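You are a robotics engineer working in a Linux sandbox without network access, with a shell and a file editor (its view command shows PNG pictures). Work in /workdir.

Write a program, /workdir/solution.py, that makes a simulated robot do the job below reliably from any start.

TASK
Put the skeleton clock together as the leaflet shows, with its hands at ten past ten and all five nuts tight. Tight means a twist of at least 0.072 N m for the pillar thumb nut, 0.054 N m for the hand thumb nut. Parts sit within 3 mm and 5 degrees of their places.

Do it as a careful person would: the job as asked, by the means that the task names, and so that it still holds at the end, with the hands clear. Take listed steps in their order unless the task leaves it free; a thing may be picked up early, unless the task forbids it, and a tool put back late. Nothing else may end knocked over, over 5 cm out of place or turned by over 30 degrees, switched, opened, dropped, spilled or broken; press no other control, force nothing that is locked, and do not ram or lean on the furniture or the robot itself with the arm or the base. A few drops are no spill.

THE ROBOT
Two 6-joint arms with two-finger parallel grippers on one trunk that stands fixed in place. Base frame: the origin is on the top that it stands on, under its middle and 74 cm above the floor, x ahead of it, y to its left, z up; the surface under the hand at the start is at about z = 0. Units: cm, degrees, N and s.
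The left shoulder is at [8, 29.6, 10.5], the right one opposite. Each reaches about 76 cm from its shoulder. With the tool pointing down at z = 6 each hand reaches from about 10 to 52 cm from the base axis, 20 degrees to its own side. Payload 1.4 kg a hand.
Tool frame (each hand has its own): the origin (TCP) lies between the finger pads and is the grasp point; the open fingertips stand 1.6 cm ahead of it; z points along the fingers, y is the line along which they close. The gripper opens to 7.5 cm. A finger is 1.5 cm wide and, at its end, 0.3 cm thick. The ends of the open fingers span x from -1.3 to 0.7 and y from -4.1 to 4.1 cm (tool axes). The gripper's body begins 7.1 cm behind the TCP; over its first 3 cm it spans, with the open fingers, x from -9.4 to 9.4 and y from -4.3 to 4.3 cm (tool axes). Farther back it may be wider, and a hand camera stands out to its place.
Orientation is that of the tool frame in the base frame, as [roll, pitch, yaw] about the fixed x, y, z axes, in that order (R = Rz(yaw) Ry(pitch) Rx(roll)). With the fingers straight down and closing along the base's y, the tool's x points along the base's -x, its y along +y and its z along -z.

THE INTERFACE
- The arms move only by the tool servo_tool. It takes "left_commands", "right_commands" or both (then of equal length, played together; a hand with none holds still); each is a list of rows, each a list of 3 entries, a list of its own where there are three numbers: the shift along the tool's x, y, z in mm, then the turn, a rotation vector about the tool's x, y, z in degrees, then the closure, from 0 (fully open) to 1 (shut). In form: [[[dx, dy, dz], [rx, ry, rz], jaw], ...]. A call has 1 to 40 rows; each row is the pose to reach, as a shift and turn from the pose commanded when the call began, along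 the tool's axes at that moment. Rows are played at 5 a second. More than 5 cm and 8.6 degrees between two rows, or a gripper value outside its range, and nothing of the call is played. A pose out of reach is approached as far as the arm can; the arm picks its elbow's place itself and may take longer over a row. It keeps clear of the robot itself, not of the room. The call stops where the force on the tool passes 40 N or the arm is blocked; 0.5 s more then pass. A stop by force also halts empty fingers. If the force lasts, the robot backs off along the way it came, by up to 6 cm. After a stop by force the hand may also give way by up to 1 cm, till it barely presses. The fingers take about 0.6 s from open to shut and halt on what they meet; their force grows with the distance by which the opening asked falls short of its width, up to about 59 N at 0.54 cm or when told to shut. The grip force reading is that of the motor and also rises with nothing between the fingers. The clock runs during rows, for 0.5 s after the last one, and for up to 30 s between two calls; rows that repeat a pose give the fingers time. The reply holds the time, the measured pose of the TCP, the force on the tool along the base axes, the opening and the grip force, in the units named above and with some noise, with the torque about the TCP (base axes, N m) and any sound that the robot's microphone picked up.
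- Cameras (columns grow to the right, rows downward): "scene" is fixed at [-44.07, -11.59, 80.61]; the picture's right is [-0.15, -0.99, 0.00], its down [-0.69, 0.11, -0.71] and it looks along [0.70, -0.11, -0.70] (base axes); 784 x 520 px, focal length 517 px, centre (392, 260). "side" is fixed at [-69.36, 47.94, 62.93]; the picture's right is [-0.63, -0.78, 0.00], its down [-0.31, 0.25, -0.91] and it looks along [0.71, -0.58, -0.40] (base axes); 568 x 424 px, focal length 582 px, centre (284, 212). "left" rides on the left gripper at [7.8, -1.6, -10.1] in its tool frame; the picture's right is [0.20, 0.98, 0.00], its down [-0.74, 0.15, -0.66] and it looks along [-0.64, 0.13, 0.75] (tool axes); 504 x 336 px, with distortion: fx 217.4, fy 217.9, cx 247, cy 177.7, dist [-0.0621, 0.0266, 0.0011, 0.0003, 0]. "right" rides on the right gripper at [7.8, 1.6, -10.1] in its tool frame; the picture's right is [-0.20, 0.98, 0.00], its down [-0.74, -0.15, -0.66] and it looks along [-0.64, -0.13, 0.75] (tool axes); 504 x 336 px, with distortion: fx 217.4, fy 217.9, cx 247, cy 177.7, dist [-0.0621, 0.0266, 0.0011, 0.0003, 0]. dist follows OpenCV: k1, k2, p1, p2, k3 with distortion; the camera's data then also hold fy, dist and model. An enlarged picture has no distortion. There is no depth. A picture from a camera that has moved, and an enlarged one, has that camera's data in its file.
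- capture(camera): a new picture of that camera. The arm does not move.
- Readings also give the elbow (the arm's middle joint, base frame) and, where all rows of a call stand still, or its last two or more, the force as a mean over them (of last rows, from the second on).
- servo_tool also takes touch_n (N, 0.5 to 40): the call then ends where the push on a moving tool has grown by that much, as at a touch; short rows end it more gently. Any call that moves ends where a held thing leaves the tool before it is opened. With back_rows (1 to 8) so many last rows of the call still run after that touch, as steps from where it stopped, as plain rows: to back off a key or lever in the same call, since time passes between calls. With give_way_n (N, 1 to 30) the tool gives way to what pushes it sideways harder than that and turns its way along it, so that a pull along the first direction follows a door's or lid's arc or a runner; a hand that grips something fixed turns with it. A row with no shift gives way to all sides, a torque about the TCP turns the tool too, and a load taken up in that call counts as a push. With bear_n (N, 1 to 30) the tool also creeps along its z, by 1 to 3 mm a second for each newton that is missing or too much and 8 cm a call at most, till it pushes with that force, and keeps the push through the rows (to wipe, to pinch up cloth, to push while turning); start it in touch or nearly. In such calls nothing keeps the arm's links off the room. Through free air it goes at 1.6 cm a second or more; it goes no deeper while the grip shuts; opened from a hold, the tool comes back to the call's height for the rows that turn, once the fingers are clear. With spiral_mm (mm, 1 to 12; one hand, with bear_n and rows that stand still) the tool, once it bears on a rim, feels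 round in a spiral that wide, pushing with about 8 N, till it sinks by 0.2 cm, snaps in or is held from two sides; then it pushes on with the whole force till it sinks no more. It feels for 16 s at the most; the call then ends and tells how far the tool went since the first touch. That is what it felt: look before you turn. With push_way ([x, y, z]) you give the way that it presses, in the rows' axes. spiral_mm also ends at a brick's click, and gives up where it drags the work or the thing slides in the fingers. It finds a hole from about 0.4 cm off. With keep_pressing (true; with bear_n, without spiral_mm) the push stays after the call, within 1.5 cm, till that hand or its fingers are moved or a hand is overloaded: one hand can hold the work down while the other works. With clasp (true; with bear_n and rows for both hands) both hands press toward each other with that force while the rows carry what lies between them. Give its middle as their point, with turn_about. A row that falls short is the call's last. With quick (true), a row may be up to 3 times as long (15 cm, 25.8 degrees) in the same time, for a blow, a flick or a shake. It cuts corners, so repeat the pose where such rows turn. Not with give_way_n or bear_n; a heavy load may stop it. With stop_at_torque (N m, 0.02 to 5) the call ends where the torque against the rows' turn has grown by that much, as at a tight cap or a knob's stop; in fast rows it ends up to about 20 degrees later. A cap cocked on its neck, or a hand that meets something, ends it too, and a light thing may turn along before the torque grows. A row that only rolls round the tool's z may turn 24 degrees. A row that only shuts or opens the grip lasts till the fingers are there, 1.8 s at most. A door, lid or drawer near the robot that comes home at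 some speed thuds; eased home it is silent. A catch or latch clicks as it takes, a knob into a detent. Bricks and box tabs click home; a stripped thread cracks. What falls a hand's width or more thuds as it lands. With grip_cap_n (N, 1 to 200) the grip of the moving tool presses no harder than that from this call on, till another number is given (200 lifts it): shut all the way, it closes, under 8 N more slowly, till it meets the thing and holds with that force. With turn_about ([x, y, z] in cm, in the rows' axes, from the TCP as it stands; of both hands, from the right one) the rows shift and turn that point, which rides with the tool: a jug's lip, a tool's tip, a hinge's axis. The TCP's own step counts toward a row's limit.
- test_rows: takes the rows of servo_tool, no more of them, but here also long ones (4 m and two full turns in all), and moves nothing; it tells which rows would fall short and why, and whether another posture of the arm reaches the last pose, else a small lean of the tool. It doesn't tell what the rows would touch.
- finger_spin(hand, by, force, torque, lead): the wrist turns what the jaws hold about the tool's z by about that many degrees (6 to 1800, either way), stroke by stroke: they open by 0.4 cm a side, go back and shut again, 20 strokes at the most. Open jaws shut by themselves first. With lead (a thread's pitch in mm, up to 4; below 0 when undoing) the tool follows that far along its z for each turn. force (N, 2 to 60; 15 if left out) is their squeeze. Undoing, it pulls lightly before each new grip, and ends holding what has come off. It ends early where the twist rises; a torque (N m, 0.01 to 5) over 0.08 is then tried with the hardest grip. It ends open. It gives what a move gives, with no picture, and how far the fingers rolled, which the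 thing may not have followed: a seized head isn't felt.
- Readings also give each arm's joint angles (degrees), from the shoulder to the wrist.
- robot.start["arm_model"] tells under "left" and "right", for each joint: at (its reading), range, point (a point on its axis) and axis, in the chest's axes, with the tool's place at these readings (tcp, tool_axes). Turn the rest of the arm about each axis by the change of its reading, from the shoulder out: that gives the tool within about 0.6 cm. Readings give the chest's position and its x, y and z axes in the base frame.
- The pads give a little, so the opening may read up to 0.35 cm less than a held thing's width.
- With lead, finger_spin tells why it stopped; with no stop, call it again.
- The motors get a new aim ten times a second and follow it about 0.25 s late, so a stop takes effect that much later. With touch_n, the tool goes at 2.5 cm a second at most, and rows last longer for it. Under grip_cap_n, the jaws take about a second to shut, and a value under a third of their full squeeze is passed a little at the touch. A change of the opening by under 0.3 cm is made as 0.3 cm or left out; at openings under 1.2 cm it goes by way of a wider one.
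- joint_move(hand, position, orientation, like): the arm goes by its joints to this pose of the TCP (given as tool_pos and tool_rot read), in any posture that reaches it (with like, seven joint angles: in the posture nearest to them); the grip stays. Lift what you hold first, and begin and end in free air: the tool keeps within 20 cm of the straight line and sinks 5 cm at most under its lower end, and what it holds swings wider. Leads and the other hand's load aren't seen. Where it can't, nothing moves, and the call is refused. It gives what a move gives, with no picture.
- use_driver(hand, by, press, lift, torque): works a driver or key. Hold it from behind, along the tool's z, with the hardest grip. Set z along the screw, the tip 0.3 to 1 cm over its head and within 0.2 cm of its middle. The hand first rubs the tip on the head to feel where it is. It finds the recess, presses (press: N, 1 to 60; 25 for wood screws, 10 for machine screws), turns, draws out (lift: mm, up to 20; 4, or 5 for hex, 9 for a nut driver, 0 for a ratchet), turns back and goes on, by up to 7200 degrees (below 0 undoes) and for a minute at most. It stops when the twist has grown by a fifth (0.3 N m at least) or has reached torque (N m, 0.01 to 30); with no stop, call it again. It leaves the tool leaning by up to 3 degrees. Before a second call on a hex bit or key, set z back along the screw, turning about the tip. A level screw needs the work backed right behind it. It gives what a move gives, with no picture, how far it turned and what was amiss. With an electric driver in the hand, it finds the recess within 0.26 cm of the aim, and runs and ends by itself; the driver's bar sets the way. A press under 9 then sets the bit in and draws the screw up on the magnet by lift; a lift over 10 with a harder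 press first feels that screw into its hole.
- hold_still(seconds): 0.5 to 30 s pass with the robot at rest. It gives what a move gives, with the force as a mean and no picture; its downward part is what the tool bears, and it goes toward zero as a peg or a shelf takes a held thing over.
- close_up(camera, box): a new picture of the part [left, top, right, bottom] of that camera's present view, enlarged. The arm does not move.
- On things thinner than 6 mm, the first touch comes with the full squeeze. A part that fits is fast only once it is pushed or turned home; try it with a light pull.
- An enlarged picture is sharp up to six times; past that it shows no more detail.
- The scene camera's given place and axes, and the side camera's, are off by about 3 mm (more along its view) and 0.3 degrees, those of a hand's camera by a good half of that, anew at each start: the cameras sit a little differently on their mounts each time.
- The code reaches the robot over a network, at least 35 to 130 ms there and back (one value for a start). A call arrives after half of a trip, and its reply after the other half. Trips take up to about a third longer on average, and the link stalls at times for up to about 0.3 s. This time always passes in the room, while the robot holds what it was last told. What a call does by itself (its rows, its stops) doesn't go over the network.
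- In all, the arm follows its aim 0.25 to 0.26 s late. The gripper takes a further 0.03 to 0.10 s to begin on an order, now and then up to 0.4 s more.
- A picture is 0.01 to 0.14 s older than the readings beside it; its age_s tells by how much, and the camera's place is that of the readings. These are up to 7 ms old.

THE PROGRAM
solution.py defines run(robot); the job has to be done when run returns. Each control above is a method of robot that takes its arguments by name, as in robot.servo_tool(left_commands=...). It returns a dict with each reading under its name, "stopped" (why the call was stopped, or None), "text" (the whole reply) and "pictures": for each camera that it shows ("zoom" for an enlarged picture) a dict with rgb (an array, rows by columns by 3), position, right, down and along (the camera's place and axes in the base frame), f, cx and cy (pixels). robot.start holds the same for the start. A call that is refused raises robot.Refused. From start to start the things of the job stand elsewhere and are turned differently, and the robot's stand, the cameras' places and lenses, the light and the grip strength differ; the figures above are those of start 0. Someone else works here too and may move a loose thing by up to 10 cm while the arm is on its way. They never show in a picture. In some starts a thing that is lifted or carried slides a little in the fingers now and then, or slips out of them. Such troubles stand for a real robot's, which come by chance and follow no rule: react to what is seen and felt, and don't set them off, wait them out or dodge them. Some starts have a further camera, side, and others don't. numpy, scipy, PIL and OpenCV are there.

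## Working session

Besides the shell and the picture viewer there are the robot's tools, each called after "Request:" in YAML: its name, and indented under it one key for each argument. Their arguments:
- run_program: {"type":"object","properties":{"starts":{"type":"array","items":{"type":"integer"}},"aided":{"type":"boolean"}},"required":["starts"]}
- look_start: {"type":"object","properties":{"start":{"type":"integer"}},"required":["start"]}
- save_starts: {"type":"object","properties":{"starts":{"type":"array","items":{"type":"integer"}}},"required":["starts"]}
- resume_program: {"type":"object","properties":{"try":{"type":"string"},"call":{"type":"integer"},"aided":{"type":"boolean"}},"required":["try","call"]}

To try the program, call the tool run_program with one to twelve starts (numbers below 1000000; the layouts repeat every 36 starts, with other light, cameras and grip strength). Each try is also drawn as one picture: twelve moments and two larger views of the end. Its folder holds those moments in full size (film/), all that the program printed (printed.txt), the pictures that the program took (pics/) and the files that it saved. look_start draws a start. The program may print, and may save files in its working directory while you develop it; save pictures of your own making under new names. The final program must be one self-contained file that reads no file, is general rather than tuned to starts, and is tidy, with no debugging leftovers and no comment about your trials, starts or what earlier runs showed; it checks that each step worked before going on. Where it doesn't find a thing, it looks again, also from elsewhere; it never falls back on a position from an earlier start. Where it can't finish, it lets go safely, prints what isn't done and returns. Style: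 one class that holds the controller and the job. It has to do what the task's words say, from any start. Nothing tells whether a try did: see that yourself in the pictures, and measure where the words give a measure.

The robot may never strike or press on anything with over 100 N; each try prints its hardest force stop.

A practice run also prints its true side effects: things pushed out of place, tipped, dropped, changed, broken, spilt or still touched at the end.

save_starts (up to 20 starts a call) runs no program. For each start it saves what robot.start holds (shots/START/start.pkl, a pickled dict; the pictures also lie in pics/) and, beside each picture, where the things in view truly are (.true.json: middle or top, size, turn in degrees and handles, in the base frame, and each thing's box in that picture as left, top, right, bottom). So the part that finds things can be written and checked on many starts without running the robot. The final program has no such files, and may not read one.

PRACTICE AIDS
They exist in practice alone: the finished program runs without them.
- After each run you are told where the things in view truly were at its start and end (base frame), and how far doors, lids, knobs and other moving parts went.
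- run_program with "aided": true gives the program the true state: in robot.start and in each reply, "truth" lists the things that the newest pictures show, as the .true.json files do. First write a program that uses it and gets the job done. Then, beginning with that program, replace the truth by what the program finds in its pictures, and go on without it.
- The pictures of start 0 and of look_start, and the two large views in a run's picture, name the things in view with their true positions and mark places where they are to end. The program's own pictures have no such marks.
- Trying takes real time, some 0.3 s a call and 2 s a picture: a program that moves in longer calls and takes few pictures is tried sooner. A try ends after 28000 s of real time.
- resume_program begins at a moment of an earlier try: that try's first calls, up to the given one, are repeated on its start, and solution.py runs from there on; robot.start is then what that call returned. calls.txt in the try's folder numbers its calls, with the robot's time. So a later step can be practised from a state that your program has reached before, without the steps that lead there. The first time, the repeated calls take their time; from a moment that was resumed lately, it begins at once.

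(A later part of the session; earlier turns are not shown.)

```bash
cd /workdir; sed -n 232,305p src/20_vision.py; cat src/40_arm.py src/50_control.py
```

```text
class Balls:
    """A rough body made of spheres, in the base frame."""

    def __init__(self, centres, radii):
        self.centres, self.radii = centres, radii
        self.middle = centres.mean(0)
        self.radius = (np.linalg.norm(centres - self.middle, axis=1) + radii).max()

    def hides(self, points, eye, slack=0.0):
        return (passing(eye, points, self.centres) < self.radii - slack).any(1)

    def distance(self, points):
        return (cdist(points, self.centres) - self.radii).min(1)


def visible_edges(view, solid, at, most=500):
    """Edge points of the solid at pose `at` that the view can see: points, pixels, normals, sharpness."""
    eye = carry(inverse(at), view.frame[:3, 3])
    spacing = max(3.0 / view.scale(carry(at, solid.middle)), solid.radius / 80)
    points, ways, sharp = solid.outline(eye, spacing)
    world = carry(at, points)
    keep = np.flatnonzero(view.inside(view.project(world)) & ((world - view.frame[:3, 3]) @ view.frame[:3, 2] > 2))
    if len(keep) > 2 * most:
        keep = keep[np.linspace(0, len(keep) - 1, 2 * most).astype(int)]
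    keep = keep[~solid.hides(points[keep], eye)]
    keep = keep[unhidden(view.frame[:3, 3], world[keep], view.hidden)]
    pixels = view.project(world[keep])
    way = view.project(world[keep] + 0.01 * ways[keep] @ at[:3, :3].T) - pixels
    way /= np.maximum(np.linalg.norm(way, axis=1), 1e-9)[:, None]
    return points[keep], pixels, way[:, ::-1] * [1, -1], sharp[keep]


def edge_peaks(view, pixels, normals, reach, blur=0.8):
    """Where along each normal the picture has edges of the same direction, and how clear they are."""
    steps = np.arange(-reach - 2, reach + 3)
    across = np.array([-1.5, 0, 1.5]) * max(blur, 1)
    along = normals[:, ::-1] * [1, -1]
    grid = (pixels[:, None, None] + steps[:, None, None] * normals[:, None, None]
            + across[:, None] * along[:, None, None])
    tones = view.sample(grid, blur)
    middle = tones.mean(2)
    rise = np.linalg.norm(middle[:, 2:] - middle[:, :-2], axis=2) / 2
    askew = np.linalg.norm(tones[:, 1:-1, 2] - tones[:, 1:-1, 0], axis=2) / (2 * across[2])
    a, b, c = rise[:, :-2], rise[:, 1:-1], rise[:, 2:]
    place = steps[2:-2] + np.clip(0.5 * (a - c) / np.minimum(a - 2 * b + c, -1e-9), -0.5, 0.5)
    power = np.maximum(b - 1.5 * askew[:, 1:-1], 0) * max(blur, 1)
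    clear = np.where((b > a) & (b >= c), power ** 2 / (power ** 2 + 0.03 ** 2), 0)
    return place, clear


def fit(views, solid, start, spread, reach=0.3, mean=None):
    """Fit the solid's edges to the views.

    `spread` is the 6 x 6 covariance of the pose round `mean`; `reach` (cm) is how far off the edges
    of `start` may lie. Returns the pose, its covariance and the share of edges that were found.
    """
    mean = start if mean is None else mean
    prior = np.linalg.inv(spread)
    at, known, found = start, prior, 0.0
    finest = min(0.7 / v.scale(carry(start, solid.middle)) for v in views)
    stages = [reach / 2]
    while stages[-1] > 1.3 * finest:
        stages.append(max(stages[-1] / 2.2, finest))
    for width in stages + stages[-1:]:
        lines = []
        for view in views:
            points, pixels, normals, sharp = visible_edges(view, solid, at)
            if len(points) > 5:
                scale = view.scale(carry(at, solid.middle))
                sigma = np.maximum(width * scale, np.where(sharp < 1, max(0.05 * scale, 0.7), 0.7))
                blur = 0.8 if width * scale < 5 else 1.6
                place, clear = edge_peaks(view, pixels, normals, int(2.5 * sigma.max()) + 1, blur)
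                lines.append((view, points, pixels, normals, sharp, sigma, place, clear))
        if not lines:


# ---------------------------------------------------------------- the arms

FLIP = np.diag([-1.0, 1.0, -1.0])
UPPER_ARM, FOREARM, WRIST, REACH = 26.4, np.array([24.5, 0, 6.0]), 7.4, np.array([-4.4, 0, -16.625])
LOWEST, HIGHEST = np.radians([[-145, -86, -74, -170, -86, -116], [145, 116, 83, -3.5, 86, 116]])
TIP = 1.55


def fingers(width):
    """Both fingers at that opening, in the tool's frame."""
    blocks = []
    for side in (1, -1):
        tip, knee, root = [[(x, side * (width / 2 + y), z) for x, y in ((0.66, inner), (0.66, outer), (far, outer), (far, inner))]
                           for z, inner, outer, far in ((1.46, 0, 0.26, -0.54), (-1.18, 0.08, 0.73, -2.85), (-5.6, 0.38, 2.57, -6.86))]
        blocks.append(block(tip + knee, "robot", [(tip[1], knee[1], 1), (tip[3], knee[3], 1), (tip[0], tip[3], 1), (tip[0], tip[1], 1)]))
        blocks.append(block(knee + root, "robot", [(knee[1], root[1], 1), (knee[3], np.add(knee[3], root[3]) / 2, 1)]))
    return Solid([], blocks)


def gripper_balls(width, camera):
    """Spheres (x, y, z, radius) that fill the gripper, in the tool's frame."""
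    balls = [(-4.4, 0, -12, 3.2), (-4.4, 0, -16.5, 3.2), (8.5, camera[1], -11.5, 2.0),
             (5, camera[1], -12.5, 1.3), (1.5, camera[1], -12.5, 1.3)]
    for x in (-8.3, -5.7, -3.1, -0.6):
        balls += [(x, y, -8.5, 1.6) for y in (-3, 0, 3)] + [(x, side * (width / 2 + 1.2), -6.6, 1.5) for side in (1, -1)]
    for z in (1.45, 1.0, 0.5, 0.0, -0.6, -1.2, -1.9, -2.7, -3.6, -4.7):
        r = np.interp(-z, [-1.45, 1.2, 5.6], [0.15, 0.37, 1.25])
        far = np.interp(-z, [-1.6, 3.8, 5.6], [-0.6, -5.5, -9.5]) + r
        balls += [(x, side * (width / 2 + r), z, r) for side in (1, -1) for x in (0.66 - r, (0.66 - r + far) / 2, far)]
    return np.array(balls)


def pinch(low, pitch, yaw, side=0.0):
    """Tool poses that take hold of an upright axis, with the lowest corner of the fingertips at that height."""
    across = 0.06 + 0.5 * np.clip(pitch / 0.9, -1, 1)
    height = low + np.abs((np.where(pitch > 0, 0.66, -0.54) - across) * np.sin(pitch))
    tips = pose(np.multiply.outer(height, UP), rz(yaw) @ ry(-pitch) @ FLIP)
    return tips @ pose(np.stack(np.broadcast_arrays(-across, side, -TIP), -1))


class Arm:
    """One arm's geometry and state. Joint angles are true ones, unless they are called read or aimed."""

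    def __init__(self, name, start):
        self.name = name
        self.base = np.array(start["arm_model"][name]["point"][0]) * [1, 1, 0] + np.array(start["chest position"]) * UP
        self.offset, self.shift, self.stand = np.zeros(6), np.zeros(6), np.eye(4)
        self.mount = inverse(told_pose(start, name)) @ View(start["pictures"][name]).told
        self.band = np.radians([[0.25, 0.9, 0.7, 0.7, 0.6, 0.65], [0.25, 1.15, 1.3, 0.6, 0.6, 0.65]])
        self.read = self.aim = self.mark = self.solve(told_pose(start, name))
        self.way = np.ones(6)
        self.width = self.opening = min(start[name + "_width"], 7.5)
        self.held = self.grasp = self.goal = self.landing = None

    @property
    def joints(self):
        return self.read + self.offset

    @property
    def tool(self):
        return self.place(self.joints)

    def camera(self, joints):
        return self.place(joints) @ nudged(self.mount, self.shift)

    def sway(self, joints, at):
        """How a pose that is tied to the camera moves with each joint, the camera's mount and the arm's stand."""
        seen = inverse(self.camera(joints)) @ at
        cameras = [*self.camera(joints + 1e-4 * np.eye(6)),
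                   *(self.place(joints) @ nudged(self.mount, self.shift + step) for step in 1e-4 * np.eye(6)),
                   *(nudged(np.eye(4), step) @ self.camera(joints) for step in 1e-4 * np.eye(6))]
        return np.array([gap(at, camera @ seen) for camera in cameras]).T / 1e-4

    def links(self, joints):
        """Shoulder, elbow, end of the forearm, the wrist's frame before its roll, and the tool's pose."""
        yaw, (upper, fore, wrist) = self.stand[:3, :3] @ rz(joints[..., 0]), np.moveaxis(np.cumsum(joints[..., 1:4], -1), -1, 0)
        shoulder = carry(self.stand, self.base) + 2 * yaw[..., 0]
        elbow = shoulder + UPPER_ARM * (yaw @ ry(upper))[..., 2]
        end = elbow + yaw @ ry(fore) @ FOREARM
        axes = yaw @ ry(wrist)
        hand = pose(end - WRIST * axes[..., 2], axes @ rx(joints[..., 4]))
        axes = hand[..., :3, :3] @ rz(joints[..., 5])
        return shoulder, elbow, end, hand, pose(hand[..., :3, 3] + axes @ REACH, axes @ FLIP)

    def place(self, joints):
        return self.links(joints)[-1]

    def solve(self, tool):
        """The joint angles for tool poses; NaN where they are out of reach."""
        tool = inverse(self.stand) @ tool
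        axes = tool[..., :3, :3] @ FLIP
        x, y, z = np.moveaxis(tool[..., :3, 3] - axes @ REACH - self.base, -1, 0)
        yaw = np.arctan2(y, x)
        m = rz(-yaw) @ axes
        pitch = np.arctan2(m[..., 0, 2], m[..., 2, 2])
        out, up, fore = np.hypot(x, y) - 2 + WRIST * np.sin(pitch), z + WRIST * np.cos(pitch), np.linalg.norm(FOREARM)
        bend = (out ** 2 + up ** 2 - UPPER_ARM ** 2 - fore ** 2) / (2 * UPPER_ARM * fore)
        bend = np.arccos(np.where(np.abs(bend) <= 1, bend, np.nan))
        upper = np.arctan2(out, up) - np.arctan2(fore * np.sin(bend), UPPER_ARM + fore * np.cos(bend))
        elbow = bend - np.arctan2(FOREARM[0], FOREARM[2])
        return np.stack([yaw, upper, elbow, pitch - upper - elbow, -np.arcsin(np.clip(m[..., 1, 2], -1, 1)),
                         np.arctan2(m[..., 1, 0], m[..., 1, 1])], -1)

    def slack(self, joints):
        """How far (degrees) the nearest joint is from its end; negative beyond it."""
        read = joints - self.offset
        room = np.minimum(read - LOWEST, HIGHEST - read).min(-1)
        return np.degrees(np.nan_to_num(room, nan=-1.0))

    def balls(self, joints, width):
        """Centres and radii of spheres that fill the arm; the gripper's come first."""
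        shoulder, elbow, end, hand, tool = self.links(joints)
        grip = gripper_balls(width, self.mount[:3, 3])
        wrist = carry(hand, [(0, 0, 0), (5.3, 0, 0), (2.5, 4, 6), (2.5, -4, 6)])
        limbs = np.stack([a + (b - a) * share for a, b in ((end, elbow), (elbow, shoulder))
                          for share in np.arange(5) / 5], -2)
        return (np.concatenate([carry(tool, grip[:, :3]), wrist, limbs], -2),
                np.concatenate([grip[:, 3], [3.5, 3.7, 4, 4], [4.5] * 5, [6, 5.5, 4.5, 4.5, 4.5]]))


def told_pose(reply, name):
    return pose(reply[name + "_tool_pos"], Rotation.from_euler("xyz", reply[name + "_tool_rot"], degrees=True).as_matrix())


# ---------------------------------------------------------------- the controller and the job

PITCHES = np.radians([-65, -55, -45, -35, -25, -12, 0, 8, 16, 24, 32, 39, 45, 51, 62, 75])
YAWS = np.radians(np.arange(0, 360, 15))
SWINGS = np.radians([0, -5, 5, -10, 10])
PLAY = np.radians(0.17)
FLOOR = 5.0


class Trouble(Exception):
    """A step did not work out."""


class ClockMaker:
    def __init__(self, robot):
        self.robot, self.reply = robot, robot.start
        self.random = np.random.default_rng(0)
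        self.arms = [Arm(name, robot.start) for name in ("left", "right")]
        self.lenses = {name: View(picture) for name, picture in robot.start["pictures"].items()}
        self.board = Thing("backboard", BOARD)
        self.leaflet = Thing("leaflet", LEAFLET)
        self.peg_board = Thing("peg board", PEG_BOARD)
        self.parts = kit()
        self.things = [self.board, self.leaflet, self.peg_board, *self.parts]
        self.walls = np.zeros((0, 4))
        own = block_diag(np.diag(np.radians([1.8, 1.5, 1.5, 3, 2.5, 3]) ** 2), loose(0.17, tilt=0.2), loose(0.3, tilt=0.25))
        shared = block_diag(np.zeros((12, 12)), loose(1.1, 0.6, 1.0, 2.0))
        self.doubt = block_diag(np.block([[own + shared, shared], [shared, own + shared]]), loose(0.02, tilt=0.02))

    # ------------------------------------------------------------ joint control

    def call(self, control, **arguments):
        reply = getattr(self.robot, control)(**arguments)
        self.reply = {**self.reply, **reply}
        for arm in self.arms:
            if arm.name + "_tool_pos" in reply:
                arm.read, arm.width = arm.solve(arm.stand @ told_pose(reply, arm.name)), reply[arm.name + "_width"]
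            if arm.held:
                arm.held.at = arm.tool @ arm.grasp
        return reply

    def take_aim(self, arm):
        """Make the commanded pose a known one: the one the arm is in."""
        told, aim = self.reply, arm.read
        self.call("joint_move", hand=arm.name, position=list(told[arm.name + "_tool_pos"]),
                  orientation=list(told[arm.name + "_tool_rot"]))
        arm.aim = arm.mark = aim

    def play(self, arm, aims, **options):
        """Command these read joint angles one row after another; True unless the robot stopped."""
        rows = [arm.aim]
        for aim in aims:
            step = gap(arm.place(rows[-1]), arm.place(aim))
            count = int(max(np.linalg.norm(step[:3]) / 4.6, np.degrees(np.linalg.norm(step[3:])) / 8.0)) + 1
            rows += list(np.linspace(rows[-1], aim, count + 1)[1:])
        for first in range(1, len(rows), 40):
            steps = inverse(arm.place(arm.aim)) @ arm.place(np.array(rows[first:first + 40]))
            commands = [[(10 * s[:3, 3]).tolist(), np.degrees(turn_of(s)).tolist(), 1 - arm.opening / 7.5] for s in steps]
            reply = self.call("servo_tool", **{arm.name + "_commands": commands}, **options)
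            arm.aim = rows[first + len(steps) - 1]
            halted = reply["stopped"] or "short" in reply["text"]
            if halted:
                self.take_aim(arm)
            if arm.held and arm.width < arm.held.width - 0.55:
                part, arm.held = arm.held, None
                self.lose(part, "slipped out of the fingers")
            if halted:
                return False
        return True

    def follow(self, arm, path, **options):
        """Pass one set of joint angles a row, each joint's aim ahead of it by what its friction takes."""
        aims = []
        for read in np.array(path) - arm.offset:
            gain = (read - arm.mark) * arm.way
            turned = gain < -np.radians(0.08)
            arm.way, arm.mark = np.where(turned, -arm.way, arm.way), np.where(turned | (gain > 0), read, arm.mark)
            aims.append(read + np.where(arm.way > 0, arm.band[0], -arm.band[1]))
        arm.goal, arm.landing = arm.place(path[-1]), None
        return self.play(arm, np.clip(aims + aims[-1:], LOWEST - 0.025, HIGHEST + 0.025), **options)

    def paced(self, arm, route, pace):
        """Rows along the route of joint angles, about `pace` cm apart, easing in and out."""
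        route = np.array(route)
        tools = arm.place(route)
        lengths = [max(np.linalg.norm(g[:3]), 28 * np.linalg.norm(g[3:]), 20 * np.abs(b - a).max(), 1e-6)
                   for g, a, b in zip(map(gap, tools, tools[1:]), route, route[1:])]
        marks = np.concatenate([[0], np.cumsum(lengths)])
        count = int(marks[-1] / pace) + 3
        speeds = np.minimum(np.minimum(np.arange(1, count + 1) / 3, np.arange(count, 0, -1) / 3), 1)
        places = np.cumsum(speeds) / speeds.sum() * marks[-1]
        return list(np.stack([np.interp(places, marks, joint) for joint in route.T], 1))

    def line(self, arm, start, goal):
        """Joint angles along the straight way between two tool poses, as far as the arm reaches."""
        step = gap(start, goal)
        shares = np.linspace(0, 1, int(np.linalg.norm(step[:3]) / 0.5) + 2)
        route = arm.solve(np.array([nudged(start, share * step) for share in shares]))
        return route[:max(np.argmin([*(arm.slack(route) > -1.0), False]), 1)]

    def glide(self, arm, goal, pace=0.5, **options):
        """Go on in a straight line from the last goal."""
        return self.follow(arm, self.paced(arm, np.repeat(self.line(arm, arm.goal, goal), 2, 0), pace), **options)

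    def stroke(self, arm, goal, rise=2.5):
        """Come down to the pose with every joint turning one way, so that friction holds each back repeatably."""
        if arm.landing is not None:
            short = np.clip((arm.landing - arm.read) * arm.way, -0.012, 0.012)
            arm.band = np.clip(arm.band + 0.8 * short * [arm.way > 0, arm.way < 0], -0.005, 0.04)
        route = self.line(arm, goal, shifted(goal, UP * rise))[::-1]
        if len(route) < 3:
            raise Trouble("out of reach")
        way = np.where(route[-1] - route[-3] > -2e-4, 1, -1)
        extra = -way * np.maximum(np.radians([0.8, 1.1, 1.1, 1.4, 1.4, 1.4]) - way * (route[-1] - route[0]), 0)
        top = route[0] + extra
        rows = self.paced(arm, [arm.joints, top], 1.5) + [top]
        for left, aside in zip((0.97, 0.84, 0.68, 0.52, 0.36, 0.24, 0.12, 0), (0.9, 0.6, 0.3, 0.1, 0, 0, 0, 0)):
            rows.append([np.interp(1 - left, np.linspace(0, 1, len(route)), joint) for joint in route.T] + aside * extra)
        arm.mark = arm.read
        if not self.follow(arm, rows):
            raise Trouble("the arm was stopped on its way down")
        arm.landing = route[-1] - arm.offset

    def set_jaws(self, arm, opening, **options):
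        arm.opening = min(opening, 7.5)
        self.play(arm, [arm.aim] * 2, **options)

    # ------------------------------------------------------------ keeping clear

    def bodies(self, skip=()):
        """Shape and pose of the known things and of the robot, but for those in `skip`."""
        found = [(thing.solid, thing.at) for thing in self.things if thing.at is not None and thing not in skip]
        found += [(REST_OF_BENCH, self.leaflet.at)] * (self.leaflet.at is not None)
        found += [(Balls(*arm.balls(arm.joints, arm.width)), np.eye(4)) for arm in self.arms if arm not in skip]
        return found + [(ARM_BASE, pose(arm.base * [1, 1, 0])) for arm in self.arms] + [(CAMERA_POST, np.eye(4))]

    def clearance(self, arm, joints, width, floor=0.0, skip=(), laden=False):
        """For each set of joint angles, the least gap between the arm and anything else, up to 4 cm."""
        centres, radii = arm.balls(joints, width)
        own = np.linalg.norm(centres[:, :5, None] - centres[:, None, -5:], axis=3) - radii[:5, None] - radii[-5:]
        if laden and arm.held:
            load = carry(arm.place(joints) @ arm.grasp, arm.held.points)
            centres, radii = np.concatenate([load, centres], 1), np.concatenate([np.zeros(load.shape[1]), radii])
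        radii = np.broadcast_to(radii, centres.shape[:2])
        room = np.minimum(centres[..., 2] - radii - floor, (centres @ self.walls[:, :3].T + self.walls[:, 3]).min(2, initial=99) - radii)
        low, high = centres.min((0, 1)) - 12, centres.max((0, 1)) + 12
        for body, at in self.bodies([arm, arm.held, *skip]):
            middle = carry(at, body.middle)
            if np.linalg.norm(np.clip(middle, low, high) - middle) < body.radius:
                near = ((centres - middle) ** 2).sum(2) < (radii + body.radius + 6.5) ** 2
                near[:, -10:] &= body is not ARM_BASE
                wary = 1.0 * (body is ARM_BASE) + 2.5 * (isinstance(body, Balls) and body is not CAMERA_POST)
                if near.any():
                    room[near] = np.minimum(room[near], body.distance(carry(inverse(at), centres[near])) - radii[near] - wary)
        return np.minimum(np.minimum(room.min(1), own.min((1, 2))), 4.0)

    def route(self, arm, goal, margin):
        """Joint angles that lead to the goal clear of everything (two trees grown toward each other)."""
        ends = np.array([arm.joints, goal])
        width = max(arm.width, arm.opening)
        spare = self.clearance(arm, ends, width, FLOOR, laden=True) - 0.25
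        scale = np.array([40, 40, 35, 25, 20, 10.0])

        def free(a, b):
            way = np.linspace(a, b, int(np.linalg.norm((b - a) * scale) / 1.5) + 2)
            away = np.linalg.norm((way[:, None] - ends) * scale, axis=2)
            need = np.minimum((spare + 0.12 * away).min(1), margin)
            return all((self.clearance(arm, way[part], width, FLOOR, laden=True) > need[part]).all()
                       for part in (slice(2, None, 5), slice(None)) if len(way[part]))

        trees, path = [[(ends[0], None)], [(ends[1], None)]], list(ends) if free(*ends) else None
        for turn in range(1500):
            if path:
                break
            near = ends[0] + self.random.uniform() * (ends[1] - ends[0]) if turn % 3 else ends[turn % 2]
            sample = near + self.random.normal(size=6) * np.array([0.3, 0.3, 0.3, 0.35, 0.25, 0.3]) * self.random.uniform(0.2, 1 + turn / 150)
            sample = np.clip(sample, LOWEST + arm.offset + 0.02, HIGHEST + arm.offset - 0.02)
            joined = []
            for tree in trees:
                node = min(tree, key=lambda n: np.linalg.norm((n[0] - sample) * scale))
                if free(node[0], sample):
                    tree.append((sample, node))
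                    joined.append(tree[-1])
            if len(joined) == 2:
                halves = [[], []]
                for half, node in zip(halves, joined):
                    while node:
                        half.append(node[0])
                        node = node[1]
                path = halves[0][::-1] + halves[1][1:]
        if not path:
            raise Trouble("no free way for the arm")
        for _ in range(12 * (len(path) > 2)):
            i, j = sorted(self.random.choice(len(path) - 1, 2))
            a, b = (path[k] + self.random.uniform() * (path[k + 1] - path[k]) for k in (i, j))
            if i < j and free(a, b):
                path = path[:i + 1] + [a, b] + path[j + 1:]
        return path

    def travel(self, arm, goal, margin=2.0):
        for _ in range(3):
            path = self.route(arm, goal, margin)
            arm.mark = arm.read
            if self.follow(arm, self.paced(arm, path, 2.2 if arm.held else 3.2)):
                return
        raise Trouble("the arm was stopped on its way")

    def park(self, arm, goals=(), margin=2.0):
        """Fold the arm up, turned outward as far as there is room, and clear of the other arm's next joint angles."""
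        side, other = np.sign(arm.base[1]), self.arms[1 - self.arms.index(arm)]
        poses = np.radians([[side * yaw, upper, 5, -15, 0, 0] for yaw in (60, 45, 80, 30, 100, 15, 0, -15, -40) for upper in (-22, -35)])
        merit = self.clearance(arm, poses, arm.width, FLOOR) - 0.02 * np.arange(len(poses))
        centres, radii = arm.balls(poses, arm.width)
        for goal in goals:
            room = Balls(*other.balls(goal, other.width)).distance(centres.reshape(-1, 3)).reshape(centres.shape[:2]) - radii
            merit = np.minimum(merit, room.min(1) / 2.5)
        goal = poses[np.argmax(merit + 0.5 * (np.abs(poses - arm.joints).max(1) < 0.1))]
        if np.abs(goal - arm.joints).max() > 0.1:
            self.travel(arm, goal, margin)

    def make_way(self, arm, *goals):
        self.park(self.arms[1 - self.arms.index(arm)], goals)
```

```bash
cd /workdir; cat src/60_look.py src/65_search.py
```

```text
    # ------------------------------------------------------------ looking

    def lens(self, camera):
        """The whole field of a fixed camera (by name) or of an arm's."""
        if not isinstance(camera, Arm):
            return self.lenses[camera]
        self.lenses[camera.name].frame = camera.camera(camera.joints)
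        return self.lenses[camera.name]

    def shoot(self, camera, box=(0, 0, 1, 1), skip=()):
        """A picture of that part of the camera's field, with what may hide things in it."""
        lens, arm = self.lens(camera), camera if isinstance(camera, Arm) else None
        reply = self.call("close_up", camera=arm.name if arm else camera, box=(box * np.tile(lens.size, 2)).tolist())
        view = View(reply["pictures"]["zoom"], lens.frame)
        if arm:
            arm.read = arm.solve(arm.stand @ view.told @ inverse(arm.mount))
            view.frame = arm.camera(arm.joints)
        view.hidden = self.bodies([arm, *skip]) + ([(fingers(arm.width), arm.tool)] if arm else [])
        return view

    def snap(self, camera, points, skip=(), margin=0.5):
        """An enlarged picture of these points."""
        lens = self.lens(camera)
        places = np.clip(lens.project(points) / lens.size, 0, 1)
        low, high = places.min(0), places.max(0)
        half = np.clip(((high - low) / 2 + margin * lens.scale(np.mean(points, 0)) / lens.size).max(), 1 / 12, 0.5)
        middle = np.clip((low + high) / 2, half, 1 - half)
        return self.shoot(camera, np.clip([*(middle - half), *(middle + half)], 0, 1), skip)

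    def slope_of(self, arm, at):
        """How a pose that the arm's camera tells depends on what is being learnt, and its covariance from the joints' play."""
        slope, first, sway = np.zeros((6, 42)), 18 * self.arms.index(arm), arm.sway(arm.joints, at)
        slope[:, first:first + 18] = sway
        return slope, PLAY ** 2 * sway[:, :6] @ sway[:, :6].T

    def doubt_of(self, arm, at):
        slope, play = self.slope_of(arm, at)
        return slope @ self.doubt @ slope.T + play

    def learn(self, miss, slope, noise):
        """A Kalman step for both arms' joint offsets, camera mounts and stands and for the backboard's pose."""
        gain = self.doubt @ slope.T @ np.linalg.inv(slope @ self.doubt @ slope.T + noise)
        step = gain @ miss
        for arm, (offset, shift, stand) in zip(self.arms, step[:36].reshape(2, 3, 6)):
            arm.offset, arm.shift, arm.stand = arm.offset + offset, arm.shift + shift, nudged(np.eye(4), stand) @ arm.stand
        self.doubt = self.doubt - gain @ slope @ self.doubt
        self.place_board(nudged(self.board.at, step[36:]))

    def place_board(self, at):
        for part in self.parts:
            if part.seated:
                part.at = at @ inverse(self.board.at) @ part.at
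        self.board.at = at

    def find(self, view, solid, at, spread, turns=(0.0,)):
        """The best fit (pose, covariance, share of edges found) near a pose that is known as `spread` says."""
        middle = carry(at, solid.middle)
        reach = 3 * np.sqrt(np.linalg.eigvalsh(spread[:3, :3])[-1])
        guesses = [at]
        if reach > 0.45:
            grain = min(max(solid.radius / 25, 0.06), 0.25)
            turned = [pose(middle, rz(turn)) @ shifted(at, -middle) for turn in turns]
            guesses = [guess for _, guess in slide(view, solid, turned, reach, grain=grain)]
            reach = 0.25 + 0.07 * solid.radius * (reach > 2)
        fits = [fit([view], solid, guess, spread, max(reach, 0.2), mean=at) for guess in guesses]
        return max(fits, key=lambda f: f[2], default=(at, spread, 0.0))

    def see_fingers(self, arm):
        """Learn how the camera sits from where it sees the fingertips."""
        solid = fingers(arm.width)
        view = self.snap(arm, carry(arm.tool, [(x, y, z) for x, z in ((0, 1.5), (-2, -2)) for y in (-2.5, 2.5)]))
        view.hidden = []
        seen, spread, found = self.find(view, solid, arm.tool, loose(0.2, tilt=0.4))
        if found > 0.4:
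            slope = self.slope_of(arm, seen)[0] * (np.arange(42) % 18 // 6 == 1)
            self.learn(gap(seen, arm.tool), slope, 2 * spread + loose(0.02, tilt=1.0))
        return found

    def see_board(self, arm):
        """The backboard's pose as the arm's camera sees it from here, or None; the calibration learns from it."""
        slope, play = self.slope_of(arm, self.board.at)
        slope[:, 36:] = -np.eye(6)
        spread = slope @ self.doubt @ slope.T + play + loose(0.06, tilt=0.1, turn=0.4)
        view = self.snap(arm, carry(self.board.at, BOARD.corners), [self.board], 3 * np.sqrt(spread.diagonal()[:3].max()))
        turns = int(33 * np.sqrt(spread[5, 5]))
        seen, spread, found = self.find(view, BOARD, self.board.at, spread, 0.07 * np.arange(-turns, turns + 1))
        self.note("board", view, BOARD, seen, found, gap(self.board.at, seen))
        if found < 0.45:
            return None
        first = 18 * self.arms.index(arm)
        self.doubt[36:, 36:] += loose(0.015, 0, 0, 0.07)
        self.doubt[first:first + 6, first:first + 6] += np.eye(6) * np.radians(0.02) ** 2
        self.learn(gap(seen, self.board.at), slope, 4 * spread + loose(0.02, tilt=0.08) + play)
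        return arm.camera(arm.joints) @ inverse(view.frame) @ seen

    def outlooks(self, arm, target, distance, count, margin=3.0, floor=FLOOR):
        """Joint angles, well apart, from which the arm's camera sees the target from about that far."""
        n = 3000
        joints = self.random.uniform(LOWEST + 0.08, HIGHEST - 0.08, (n, 6))
        toward = np.arctan2(*(target - arm.base)[1::-1])
        joints[:, 0], joints[:, 1], joints[:, 4:] = toward + joints[:, 0] / 4, self.random.uniform(-0.6, 1.0, n), joints[:, 4:] * [0.35, 0.45]
        joints[:, 2:4] = self.random.uniform([-1.0, -1.2], [0.8, -0.12], (n, 2))
        cameras = arm.camera(joints)
        local = np.einsum("nji,nj->ni", cameras[:, :3, :3], target - cameras[:, :3, 3])
        away = np.linalg.norm(local, axis=1)
        steep = (cameras[:, 2, 3] - target[2]) / away
        cost = 3 * np.abs(np.log(away / distance)) + 4 * np.maximum(0.7 - steep, 0) + 0.3 * np.abs(joints - arm.joints).max(1)
        good = (np.abs(local[:, 0]) < 0.55 * local[:, 2]) & (np.abs(local[:, 1] + 0.3 * local[:, 2]) < 0.17 * local[:, 2]) & (arm.slack(joints) > 3)
        good &= arm.place(joints)[:, 2, 3] > floor + margin + TIP
        order = np.flatnonzero(good)[np.argsort(cost[good])][:80]
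        if len(order):
            order = order[self.clearance(arm, joints[order], arm.width, FLOOR, laden=True) > margin]
        chosen = []
        for _ in range(min(count, len(order))):
            apart = np.min([np.linalg.norm(joints[order] - other, axis=1) for other in chosen] or [0 * order], 0)
            chosen.append(joints[order[np.argmax(1.5 * apart - cost[order])]])
        return chosen

    def calibrate(self, arm):
        """Learn the arm's errors and its camera's place from views of the backboard."""
        self.set_jaws(arm, 3.0)
        views = [joints for away in (27, 40) for joints in self.outlooks(arm, self.board.at[:3, 3] + 3 * UP, away, 4, margin=3.9)]
        for i, joints in enumerate(views):
            self.travel(arm, joints, 3.5 if i == 0 else 2.5)
            if i < 2:
                self.see_fingers(arm)
            self.see_board(arm)

    def watch_board(self, arm):
        """As see_board, but looking ever wider if the backboard has been moved."""
        for slack in (0, 0.7, 4.0):
            self.doubt[36:, 36:] += loose(slack, 0, 0, 6 * slack)
            seen = self.see_board(arm)
            if seen is not None:
                return seen
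        self.board.sure = False
        raise Trouble("the backboard is not where it was")

    def see_part(self, arm, part, afresh=False):
        """Look at a loose part where it is believed to be; `afresh` also asks whether it leans or lies."""
        solid, spread = part.solid, part.spread + self.doubt_of(arm, part.at)
        view = self.snap(arm, carry(part.at, solid.corners), [part], 0.3 + 3 * np.sqrt(spread.diagonal()[:3].max()))
        seen, known, found = self.find(view, solid, part.at, spread, SWINGS if spread[5, 5] > 0.08 ** 2 else (0,))
        score = support(view, solid, seen)
        if afresh and score < 0.5:
            for other, _, at in self.recognise(view, view.project(carry(part.at, part.points)), [solid], False):
                if other > max(score, 0.3):
                    score, seen, known = other, at, solid.leeway(at, 0.3, 0.3) / 4
        self.note(part.name, view, solid, seen, (found, score), gap(part.at, seen))
        if score < 0.22 and found < 0.5:
            self.lose(part, "is not where it was")
        part.at, part.spread = solid.squared(seen), known + loose(0.03, tilt=0.2)

    def see_held(self, arm, slack=0.1):
        """Look how the held part sits in the fingers, more widely if it seems to have slid."""
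        part, fits = arm.held, []
        view = self.snap(arm, carry(part.at, part.solid.corners), [part], 0.8)
        for slid, tipped in ((slack, 0.3 * slack), (0.3, 0.12)):
            spread = np.diag([slid, 0.03, slid, 0.012, tipped, 0.2 * slid * part.keyed + 1e-3]) ** 2
            seen, _, found = self.find(view, part.solid, part.at, passed_on(spread, arm.tool @ pose((0, 0, 1)), part.at))
            fits.append((found - 0.04 * len(fits), seen))
            if found > part.likeness - 0.06:
                break
        found, seen = max(fits, key=lambda f: f[0])
        self.note("held", view, part.solid, seen, (found, len(fits)), gap(part.at, seen))
        if found < 0.3:
            raise Trouble(f"the {part.name} is not in the fingers as it should be")
        part.at, part.likeness, arm.grasp = seen, found, inverse(arm.tool) @ seen

    def see_seated(self, arm, part, board, height=0.0):
        """How far the part on its pin is from its seat, in the board's axes."""
        seat = board @ part.seat
        view = self.snap(arm, carry(seat, part.solid.corners), [part], 0.8)
        spread = loose(0.03, 0.16, 0.5, 6 * part.keyed)
        seen, _, found = self.find(view, part.solid, shifted(seat, UP * height), spread, SWINGS if part.keyed else (0,))
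        self.note("seated", view, part.solid, seen, (found, support(view, part.solid, seen)), gap(seat, seen))
        return gap(part.seat, inverse(board) @ seen) if found > 0.3 else None

    def lose(self, part, why):
        """Forget where the part is, but for the place round which to search."""
        part.near, part.at, part.seated = part.at[:3, 3] * [1, 1, 0], None, False
        raise Trouble(f"the {part.name} {why}")

    def note(self, *_):
        pass

    # ------------------------------------------------------------ searching

    def find_big(self, thing, face, places, yaws, turns, cameras):
        """Look for a big thing at these places with one camera after another; True if it is found."""
        best, thing.at = 0.55, None
        for camera in cameras:
            for guess in hunt([self.shoot(camera)], face, places, yaws, 4):
                doubt = self.doubt_of(camera, guess) if isinstance(camera, Arm) else loose(0.7, 0.05, 0.1, 0.5)
                view = self.snap(camera, carry(guess, face), [thing], 6)
                at, _, found = self.find(view, thing.solid, guess, doubt + loose(1.5, 0.1, 0.3, 10), turns)
                seen, view.hidden = len(visible_edges(view, thing.solid, at)[0]), []
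                found *= min(2 * seen / max(len(visible_edges(view, thing.solid, at)[0]), 150), 1)
                self.note(thing.name, view, thing.solid, at, found, gap(guess, at))
                if found > best:
                    best, thing.spread = found, doubt
                    thing.at = pose(view.on_level(view.project(at[:3, 3])), rz(heading(at)))
                if best > 0.7:
                    return True
        return thing.at is not None

    def find_room(self):
        """Find the backboard and the leaflet, which tells where the walls are, with the arms drawn in."""
        fixed = [name for name in ("scene", "side") if name in self.lenses]
        yaws = [arm.joints[0] for arm in self.arms]
        for inward in (0, 0.6, 0.3, 0.9):
            for arm, yaw in zip(self.arms, yaws):
                self.travel(arm, np.array([yaw - np.sign(arm.base[1]) * inward, -0.17, -0.3, -0.35, 0, 0]))
            cameras = fixed + self.arms * (inward > 0)
            if self.board.at is None:
                self.find_big(self.board, BOARD_FACE, lattice(-10, 76, -76, 76, 2), YAWS[:12], YAWS, cameras)
            if self.board.at is not None:
                places = lattice(-56, 56, -56, 56, 2)
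                places = places[np.abs(np.linalg.norm(places, axis=1) - 36) < 20] + self.board.at[:3, 3]
                if self.find_big(self.leaflet, LEAFLET_FACE, places, np.radians(np.arange(-180, 1, 7.5)), [0], cameras):
                    return self.place_walls()
        raise Trouble("the backboard and the leaflet were not found")

    def place_walls(self):
        """One wall is behind the leaflet; the other is taken to be as near as the things on the bench allow."""
        back = inverse(self.leaflet.at)
        places = [arm.base for arm in self.arms] + [thing.at[:3, 3] for thing in self.things if thing.at is not None]
        self.walls = np.array([[0, -1, 0, 10.5], [-1, 0, 0, max(carry(back, places)[:, 0].max() + 10, 52)]]) @ back

    def bench(self, places):
        """How far these places lie inside the part of the bench where the kit may be."""
        back = inverse(self.leaflet.at)
        x, y, _ = np.moveaxis(carry(back, places), -1, 0)
        return np.min([64 - np.abs(x), 6 - y, y - min(carry(back, arm.base)[1] for arm in self.arms) + 10], 0)

    def sunk(self, corners):
        """How far a thing with these corners has to rise to rest on the table or the peg board."""
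        peg_board = self.peg_board.at
        raised = peg_board is not None and PEG_BOARD.distance(carry(inverse(peg_board), corners) * [1, 1, 0] + UP / 2) < 0
        return (raised - corners[:, 2]).max()

    def rest(self, solid, axes, view, pixel):
        """The pose in which the solid, so turned, rests with its middle at that pixel."""
        corners, height = (solid.corners - solid.middle) @ axes.T, 1.0
        for _ in range(3):
            height += self.sunk(corners + view.on_level(pixel, height))
        return pose(view.on_level(pixel, height) - axes @ solid.middle, axes)

    def recognise(self, view, pixels, solids, upright):
        """Sightings (score, solid, pose) of these solids, upright or else tipped, among the edges at these pixels."""
        low, high = pixels.min(0), pixels.max(0)
        size = np.linalg.norm(high - low) / view.scale(view.on_level((low + high) / 2, 1))
        cells = tuple(np.clip(pixels, 0, view.size - 1).astype(int).T[::-1])
        sightings = []
        for solid in (solid for solid in solids if size > 1.2 * solid.radius - 0.5):
            guesses = [self.rest(solid, axes, view, (low + high) / 2) for axes in solid.stances(upright)]
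            reach = 0.5 + max(size / 5, size / 2 - solid.radius)
            for match, guess in slide(view, solid, guesses, reach, 3, grain=0.06 + solid.radius / 40):
                guess = self.rest(solid, guess[:3, :3], view, view.project(carry(guess, solid.middle)))
                if match < 0.15:
                    break
                elif upright:
                    at = fit([view], solid, guess, solid.leeway(guess, 0.6, 0.3), 0.2 + solid.radius / 20)[0]
                else:
                    at = self.find(view, solid, guess, solid.leeway(guess, 0.3, 0.3), SWINGS)[0]
                within, around = (cover(view, [(solid, at)], 1, grow)[cells].sum() for grow in (0.25, 1.3))
                score = support(view, solid, at) * min(exposed(view, solid, at) + 0.2, 1) - 0.4 * (1 - within / (around + 1))
                if score > 0.2:
                    sightings.append((score - 0.04 * (not upright), solid, self.read_dial(view, at) if solid is DIAL else at))
        return sightings

    def read_dial(self, view, at):
        """The dial's pose, turned so that its numerals fall where the picture has them."""
        face = np.zeros((120, 120), np.float32)
        for hour in range(1, 13):
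            x, y = 60 + 45 * np.sin(hour * np.pi / 6), 60 - 45 * np.cos(hour * np.pi / 6)
            cv2.putText(face, str(hour), (int(x - 3.5 * len(str(hour))), int(y + 5)), cv2.FONT_HERSHEY_COMPLEX_SMALL, 0.55, 1.0)
        ring = np.array([rz(a) @ (r, 0, 2.5) for r in np.linspace(3.8, 5.1, 12) for a in np.radians(np.arange(360))])
        drawn = cv2.remap(cv2.GaussianBlur(face, (0, 0), 1.2), (ring[None, :, :2] * [10, -10] + 59.5).astype(np.float32), None, cv2.INTER_LINEAR)
        tones = view.sample(view.project(carry(at, ring))[None])[0, :, 0].reshape(12, 360)
        paper = cv2.blur(cv2.dilate(np.tile(tones.max(0), 3)[None], np.ones((1, 15))), (15, 1))[:, 360:720]
        ink = paper - tones
        ink /= cv2.blur(cv2.dilate(np.tile(ink.max(0), 3)[None], np.ones((1, 31))), (15, 1))[:, 360:720] + 0.1
        match = np.fft.irfft(np.fft.rfft(ink - ink.mean()) * np.conj(np.fft.rfft(drawn.reshape(12, 360)))).sum(0)
        return at @ pose(axes=rz(np.radians(match.argmax())))

    def bare(self, arm, joints, points, grow):
        """Which points on the bench the arm's camera sees clear of the robot and of the known things."""
        eye, (centres, radii) = arm.camera(joints)[:3, 3], arm.balls(joints, arm.width)
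        apart = np.linalg.norm(centres - eye, axis=1) > radii + 1
        own = [(fingers(arm.width), arm.place(joints)), (Balls(centres[apart], radii[apart]), np.eye(4))]
        return unhidden(eye, points, own, -0.3) & unhidden(eye, points, self.bodies([arm, self.peg_board]), -grow)

    def in_sight(self, arm, joints, cells):
        """Which cells of the table the arm's camera sees well with these joint angles."""
        lens = self.lenses[arm.name]
        lens.frame = arm.camera(joints)
        way = lens.frame[:3, 3] - cells
        good = lens.inside(lens.project(cells), 18) & (np.linalg.norm(way, axis=1) < np.minimum(58, way[:, 2] / 0.6))
        for step in ((1.5, 0, 0), (-1.5, 0, 0), (0, 1.5, 0), (0, -1.5, 0)):
            good[good] = self.bare(arm, joints, cells[good] + step, 0.8)
        return good

    def next_look(self, cells, weights):
        """The arm and the joint angles from which most of the unseen cells can be seen, and their weight."""
        options = [(0.0, None, None)]
        for target in cells[self.random.choice(len(cells), 5, p=weights / weights.sum())]:
            for arm in self.arms:
                for joints in self.outlooks(arm, target, 42, 4, floor=9):
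                    options.append((weights[self.in_sight(arm, joints, cells)].sum(), arm, joints))
        return max(options, key=lambda o: o[0])

    def see_big(self, arm, thing, face):
        """Bring the belief about a big thing into line with what the arm's camera shows of it."""
        if exposed(self.lens(arm), thing.solid, thing.at) > 0.2:
            view = self.snap(arm, carry(thing.at, face), [thing], 2)
            at, _, found = self.find(view, thing.solid, thing.at, loose(0.5, 0.15, 0.4, 1.5))
            self.note(thing.name, view, thing.solid, at, support(view, thing.solid, at), gap(thing.at, at))
            if support(view, thing.solid, at) > 0.45:
                thing.at = at

    def patches(self, arm):
        """Groups of points on the bench where the arm's camera shows edges that nothing known explains."""
        marks = np.zeros((800, 800), np.uint8)
        for u, v in ((0, 0), (0.48, 0), (0, 0.48), (0.48, 0.48)):
            view = self.shoot(arm, (u, v, u + 0.52, v + 0.52), [self.peg_board])
            busy = view.busy().astype(np.uint8)
            if self.peg_board.at is not None:
                for point in carry(self.peg_board.at, PEG_BOARD.outline(carry(inverse(self.peg_board.at), view.frame[:3, 3]), 0.2)[0]):
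                    if view.inside(view.project(point), -10):
                        cv2.circle(busy, view.project(point).round().astype(int), int(0.25 * view.scale(point)) + 2, 0, -1)
            points = view.on_level(np.argwhere(busy)[:, ::-1], 0.5)
            marks[tuple(np.clip(points[:, :2] * 4 + 400, 0, 799).astype(int).T)] = 1
            self.quad(view, arm)
        cells = np.argwhere(marks)
        points = np.column_stack([(cells - 399.5) / 4, np.full(len(cells), 0.5)])
        good = (self.bench(points) > 0) & (np.linalg.norm(points - view.frame[:3, 3], axis=1) < 62)
        good[good] = self.bare(arm, arm.joints, points[good], 0.8)
        marks[tuple(cells[~good].T)] = 0
        labels = cv2.connectedComponents(cv2.dilate(marks, np.ones((4, 4))))[1][tuple(cells.T)] * good
        groups = [points[labels == label] for label in set(labels) - {0}]
        return [g for g in groups if len(g) >= 12 and np.ptp(g, axis=0).max() < 24 and np.linalg.eigvalsh(np.cov(g.T))[1] > 0.22 ** 2]

    def scan(self, arm):
        """Enlarged pictures, with the pixels of its edges, of each unknown thing that the arm's camera shows."""
        if exposed(self.lens(arm), BOARD, self.board.at) > 0.8:
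            self.see_board(arm)
        if self.peg_board.at is None:
            self.find_peg_board([arm])
        else:
            self.see_big(arm, self.peg_board, PEG_FACE)
        self.see_big(arm, self.leaflet, LEAFLET_FACE)
        for points in self.patches(arm):
            view = self.snap(arm, points, [self.peg_board], 2.0)
            self.blob(view, points)
            yield view, view.project(points)

    def find_peg_board(self, cameras):
        places = lattice(-30, 80, -80, 80, 2)
        apart = np.minimum(*(t.solid.distance(carry(inverse(t.at), places + UP)) for t in (self.board, self.leaflet)))
        places = places[(self.bench(places) > 6) & (apart > 8)]
        self.find_big(self.peg_board, PEG_FACE, places, YAWS[:6], np.add.outer([0, np.pi / 2], [0, -0.12, 0.12]).ravel(), cameras)

    def allot(self, parts, sightings, least):
        """Give each part the best sighting that scores at least this and isn't taken; the kinds left without one."""
        for part in parts:
            part.at = None
        for score, solid, at in sorted(sightings, key=lambda s: -s[0]):
            free = [part for part in parts if part.at is None and part.solid is solid]
            points = carry(at, [solid.middle, *free[0].points]) if free else None
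            if free and score > least and all(other.solid.distance(carry(inverse(other.at), points)).min() > 0.3
                                              for other in parts if other.at is not None):
                free[0].at, free[0].spread = solid.squared(at), solid.leeway(at, 0.45, 0.3)
        return list(dict.fromkeys(part.solid for part in parts if part.at is None))

    def search(self, parts, near=None):
        """Look over the bench with the hand cameras till these parts are found, first round the place `near`."""
        cells = lattice(-40, 90, -90, 90, 3)
        cells = cells[(self.bench(cells) > 0) & (cells @ self.walls[0, :3] + self.walls[0, 3] > 0)]
        sightings, puzzles = [], []
        missing = solids = self.allot(parts, sightings, 1)
        for sure, fair in ((0.45, 0.34), (0.55, 0.3), (0.55, 0.25)):
            weights = np.ones(len(cells)) if near is None else 1 + 30 * np.exp(-((cells - near) ** 2).sum(1) / 12 ** 2)
            for count in range(14):
                gain, arm, joints = self.next_look(cells, weights)
                self.set_jaws(arm, 0.5)
                self.make_way(arm, joints)
                self.travel(arm, joints)
                weights = weights * np.where(self.in_sight(arm, joints, cells), 1e-3, 1)
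                self.say("look", arm.name, gain, weights.sum(), np.degrees(joints))
                for view, pixels in self.scan(arm):
                    found = self.recognise(view, pixels, solids, True)
                    self.say("  found", [(next(p.name for p in parts if p.solid is s[1]), round(float(s[0]), 2), s[2][:2, 3].round().tolist()) for s in sorted(found, key=lambda s: -s[0])[:2]])
                    sightings += found
                    puzzles += [(view.slim(), pixels)] * all(score < 0.6 for score, _, _ in found)
                missing, last = self.allot(parts, sightings, sure), gain < 4 or count == 13
                while puzzles and missing and (last or len(missing) < 3):
                    found = self.recognise(*puzzles.pop(), missing, False)
                    self.say("  tipped", [(next(p.name for p in parts if p.solid is s[1]), round(float(s[0]), 2), s[2][:2, 3].round().tolist(), round(lean(s[2]))) for s in sorted(found, key=lambda s: -s[0])[:2]])
                    sightings += found
                if not self.allot(parts, sightings, sure) or last:
                    break
            if not self.allot(parts, sightings, fair):
                break
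        self.place_walls()
```

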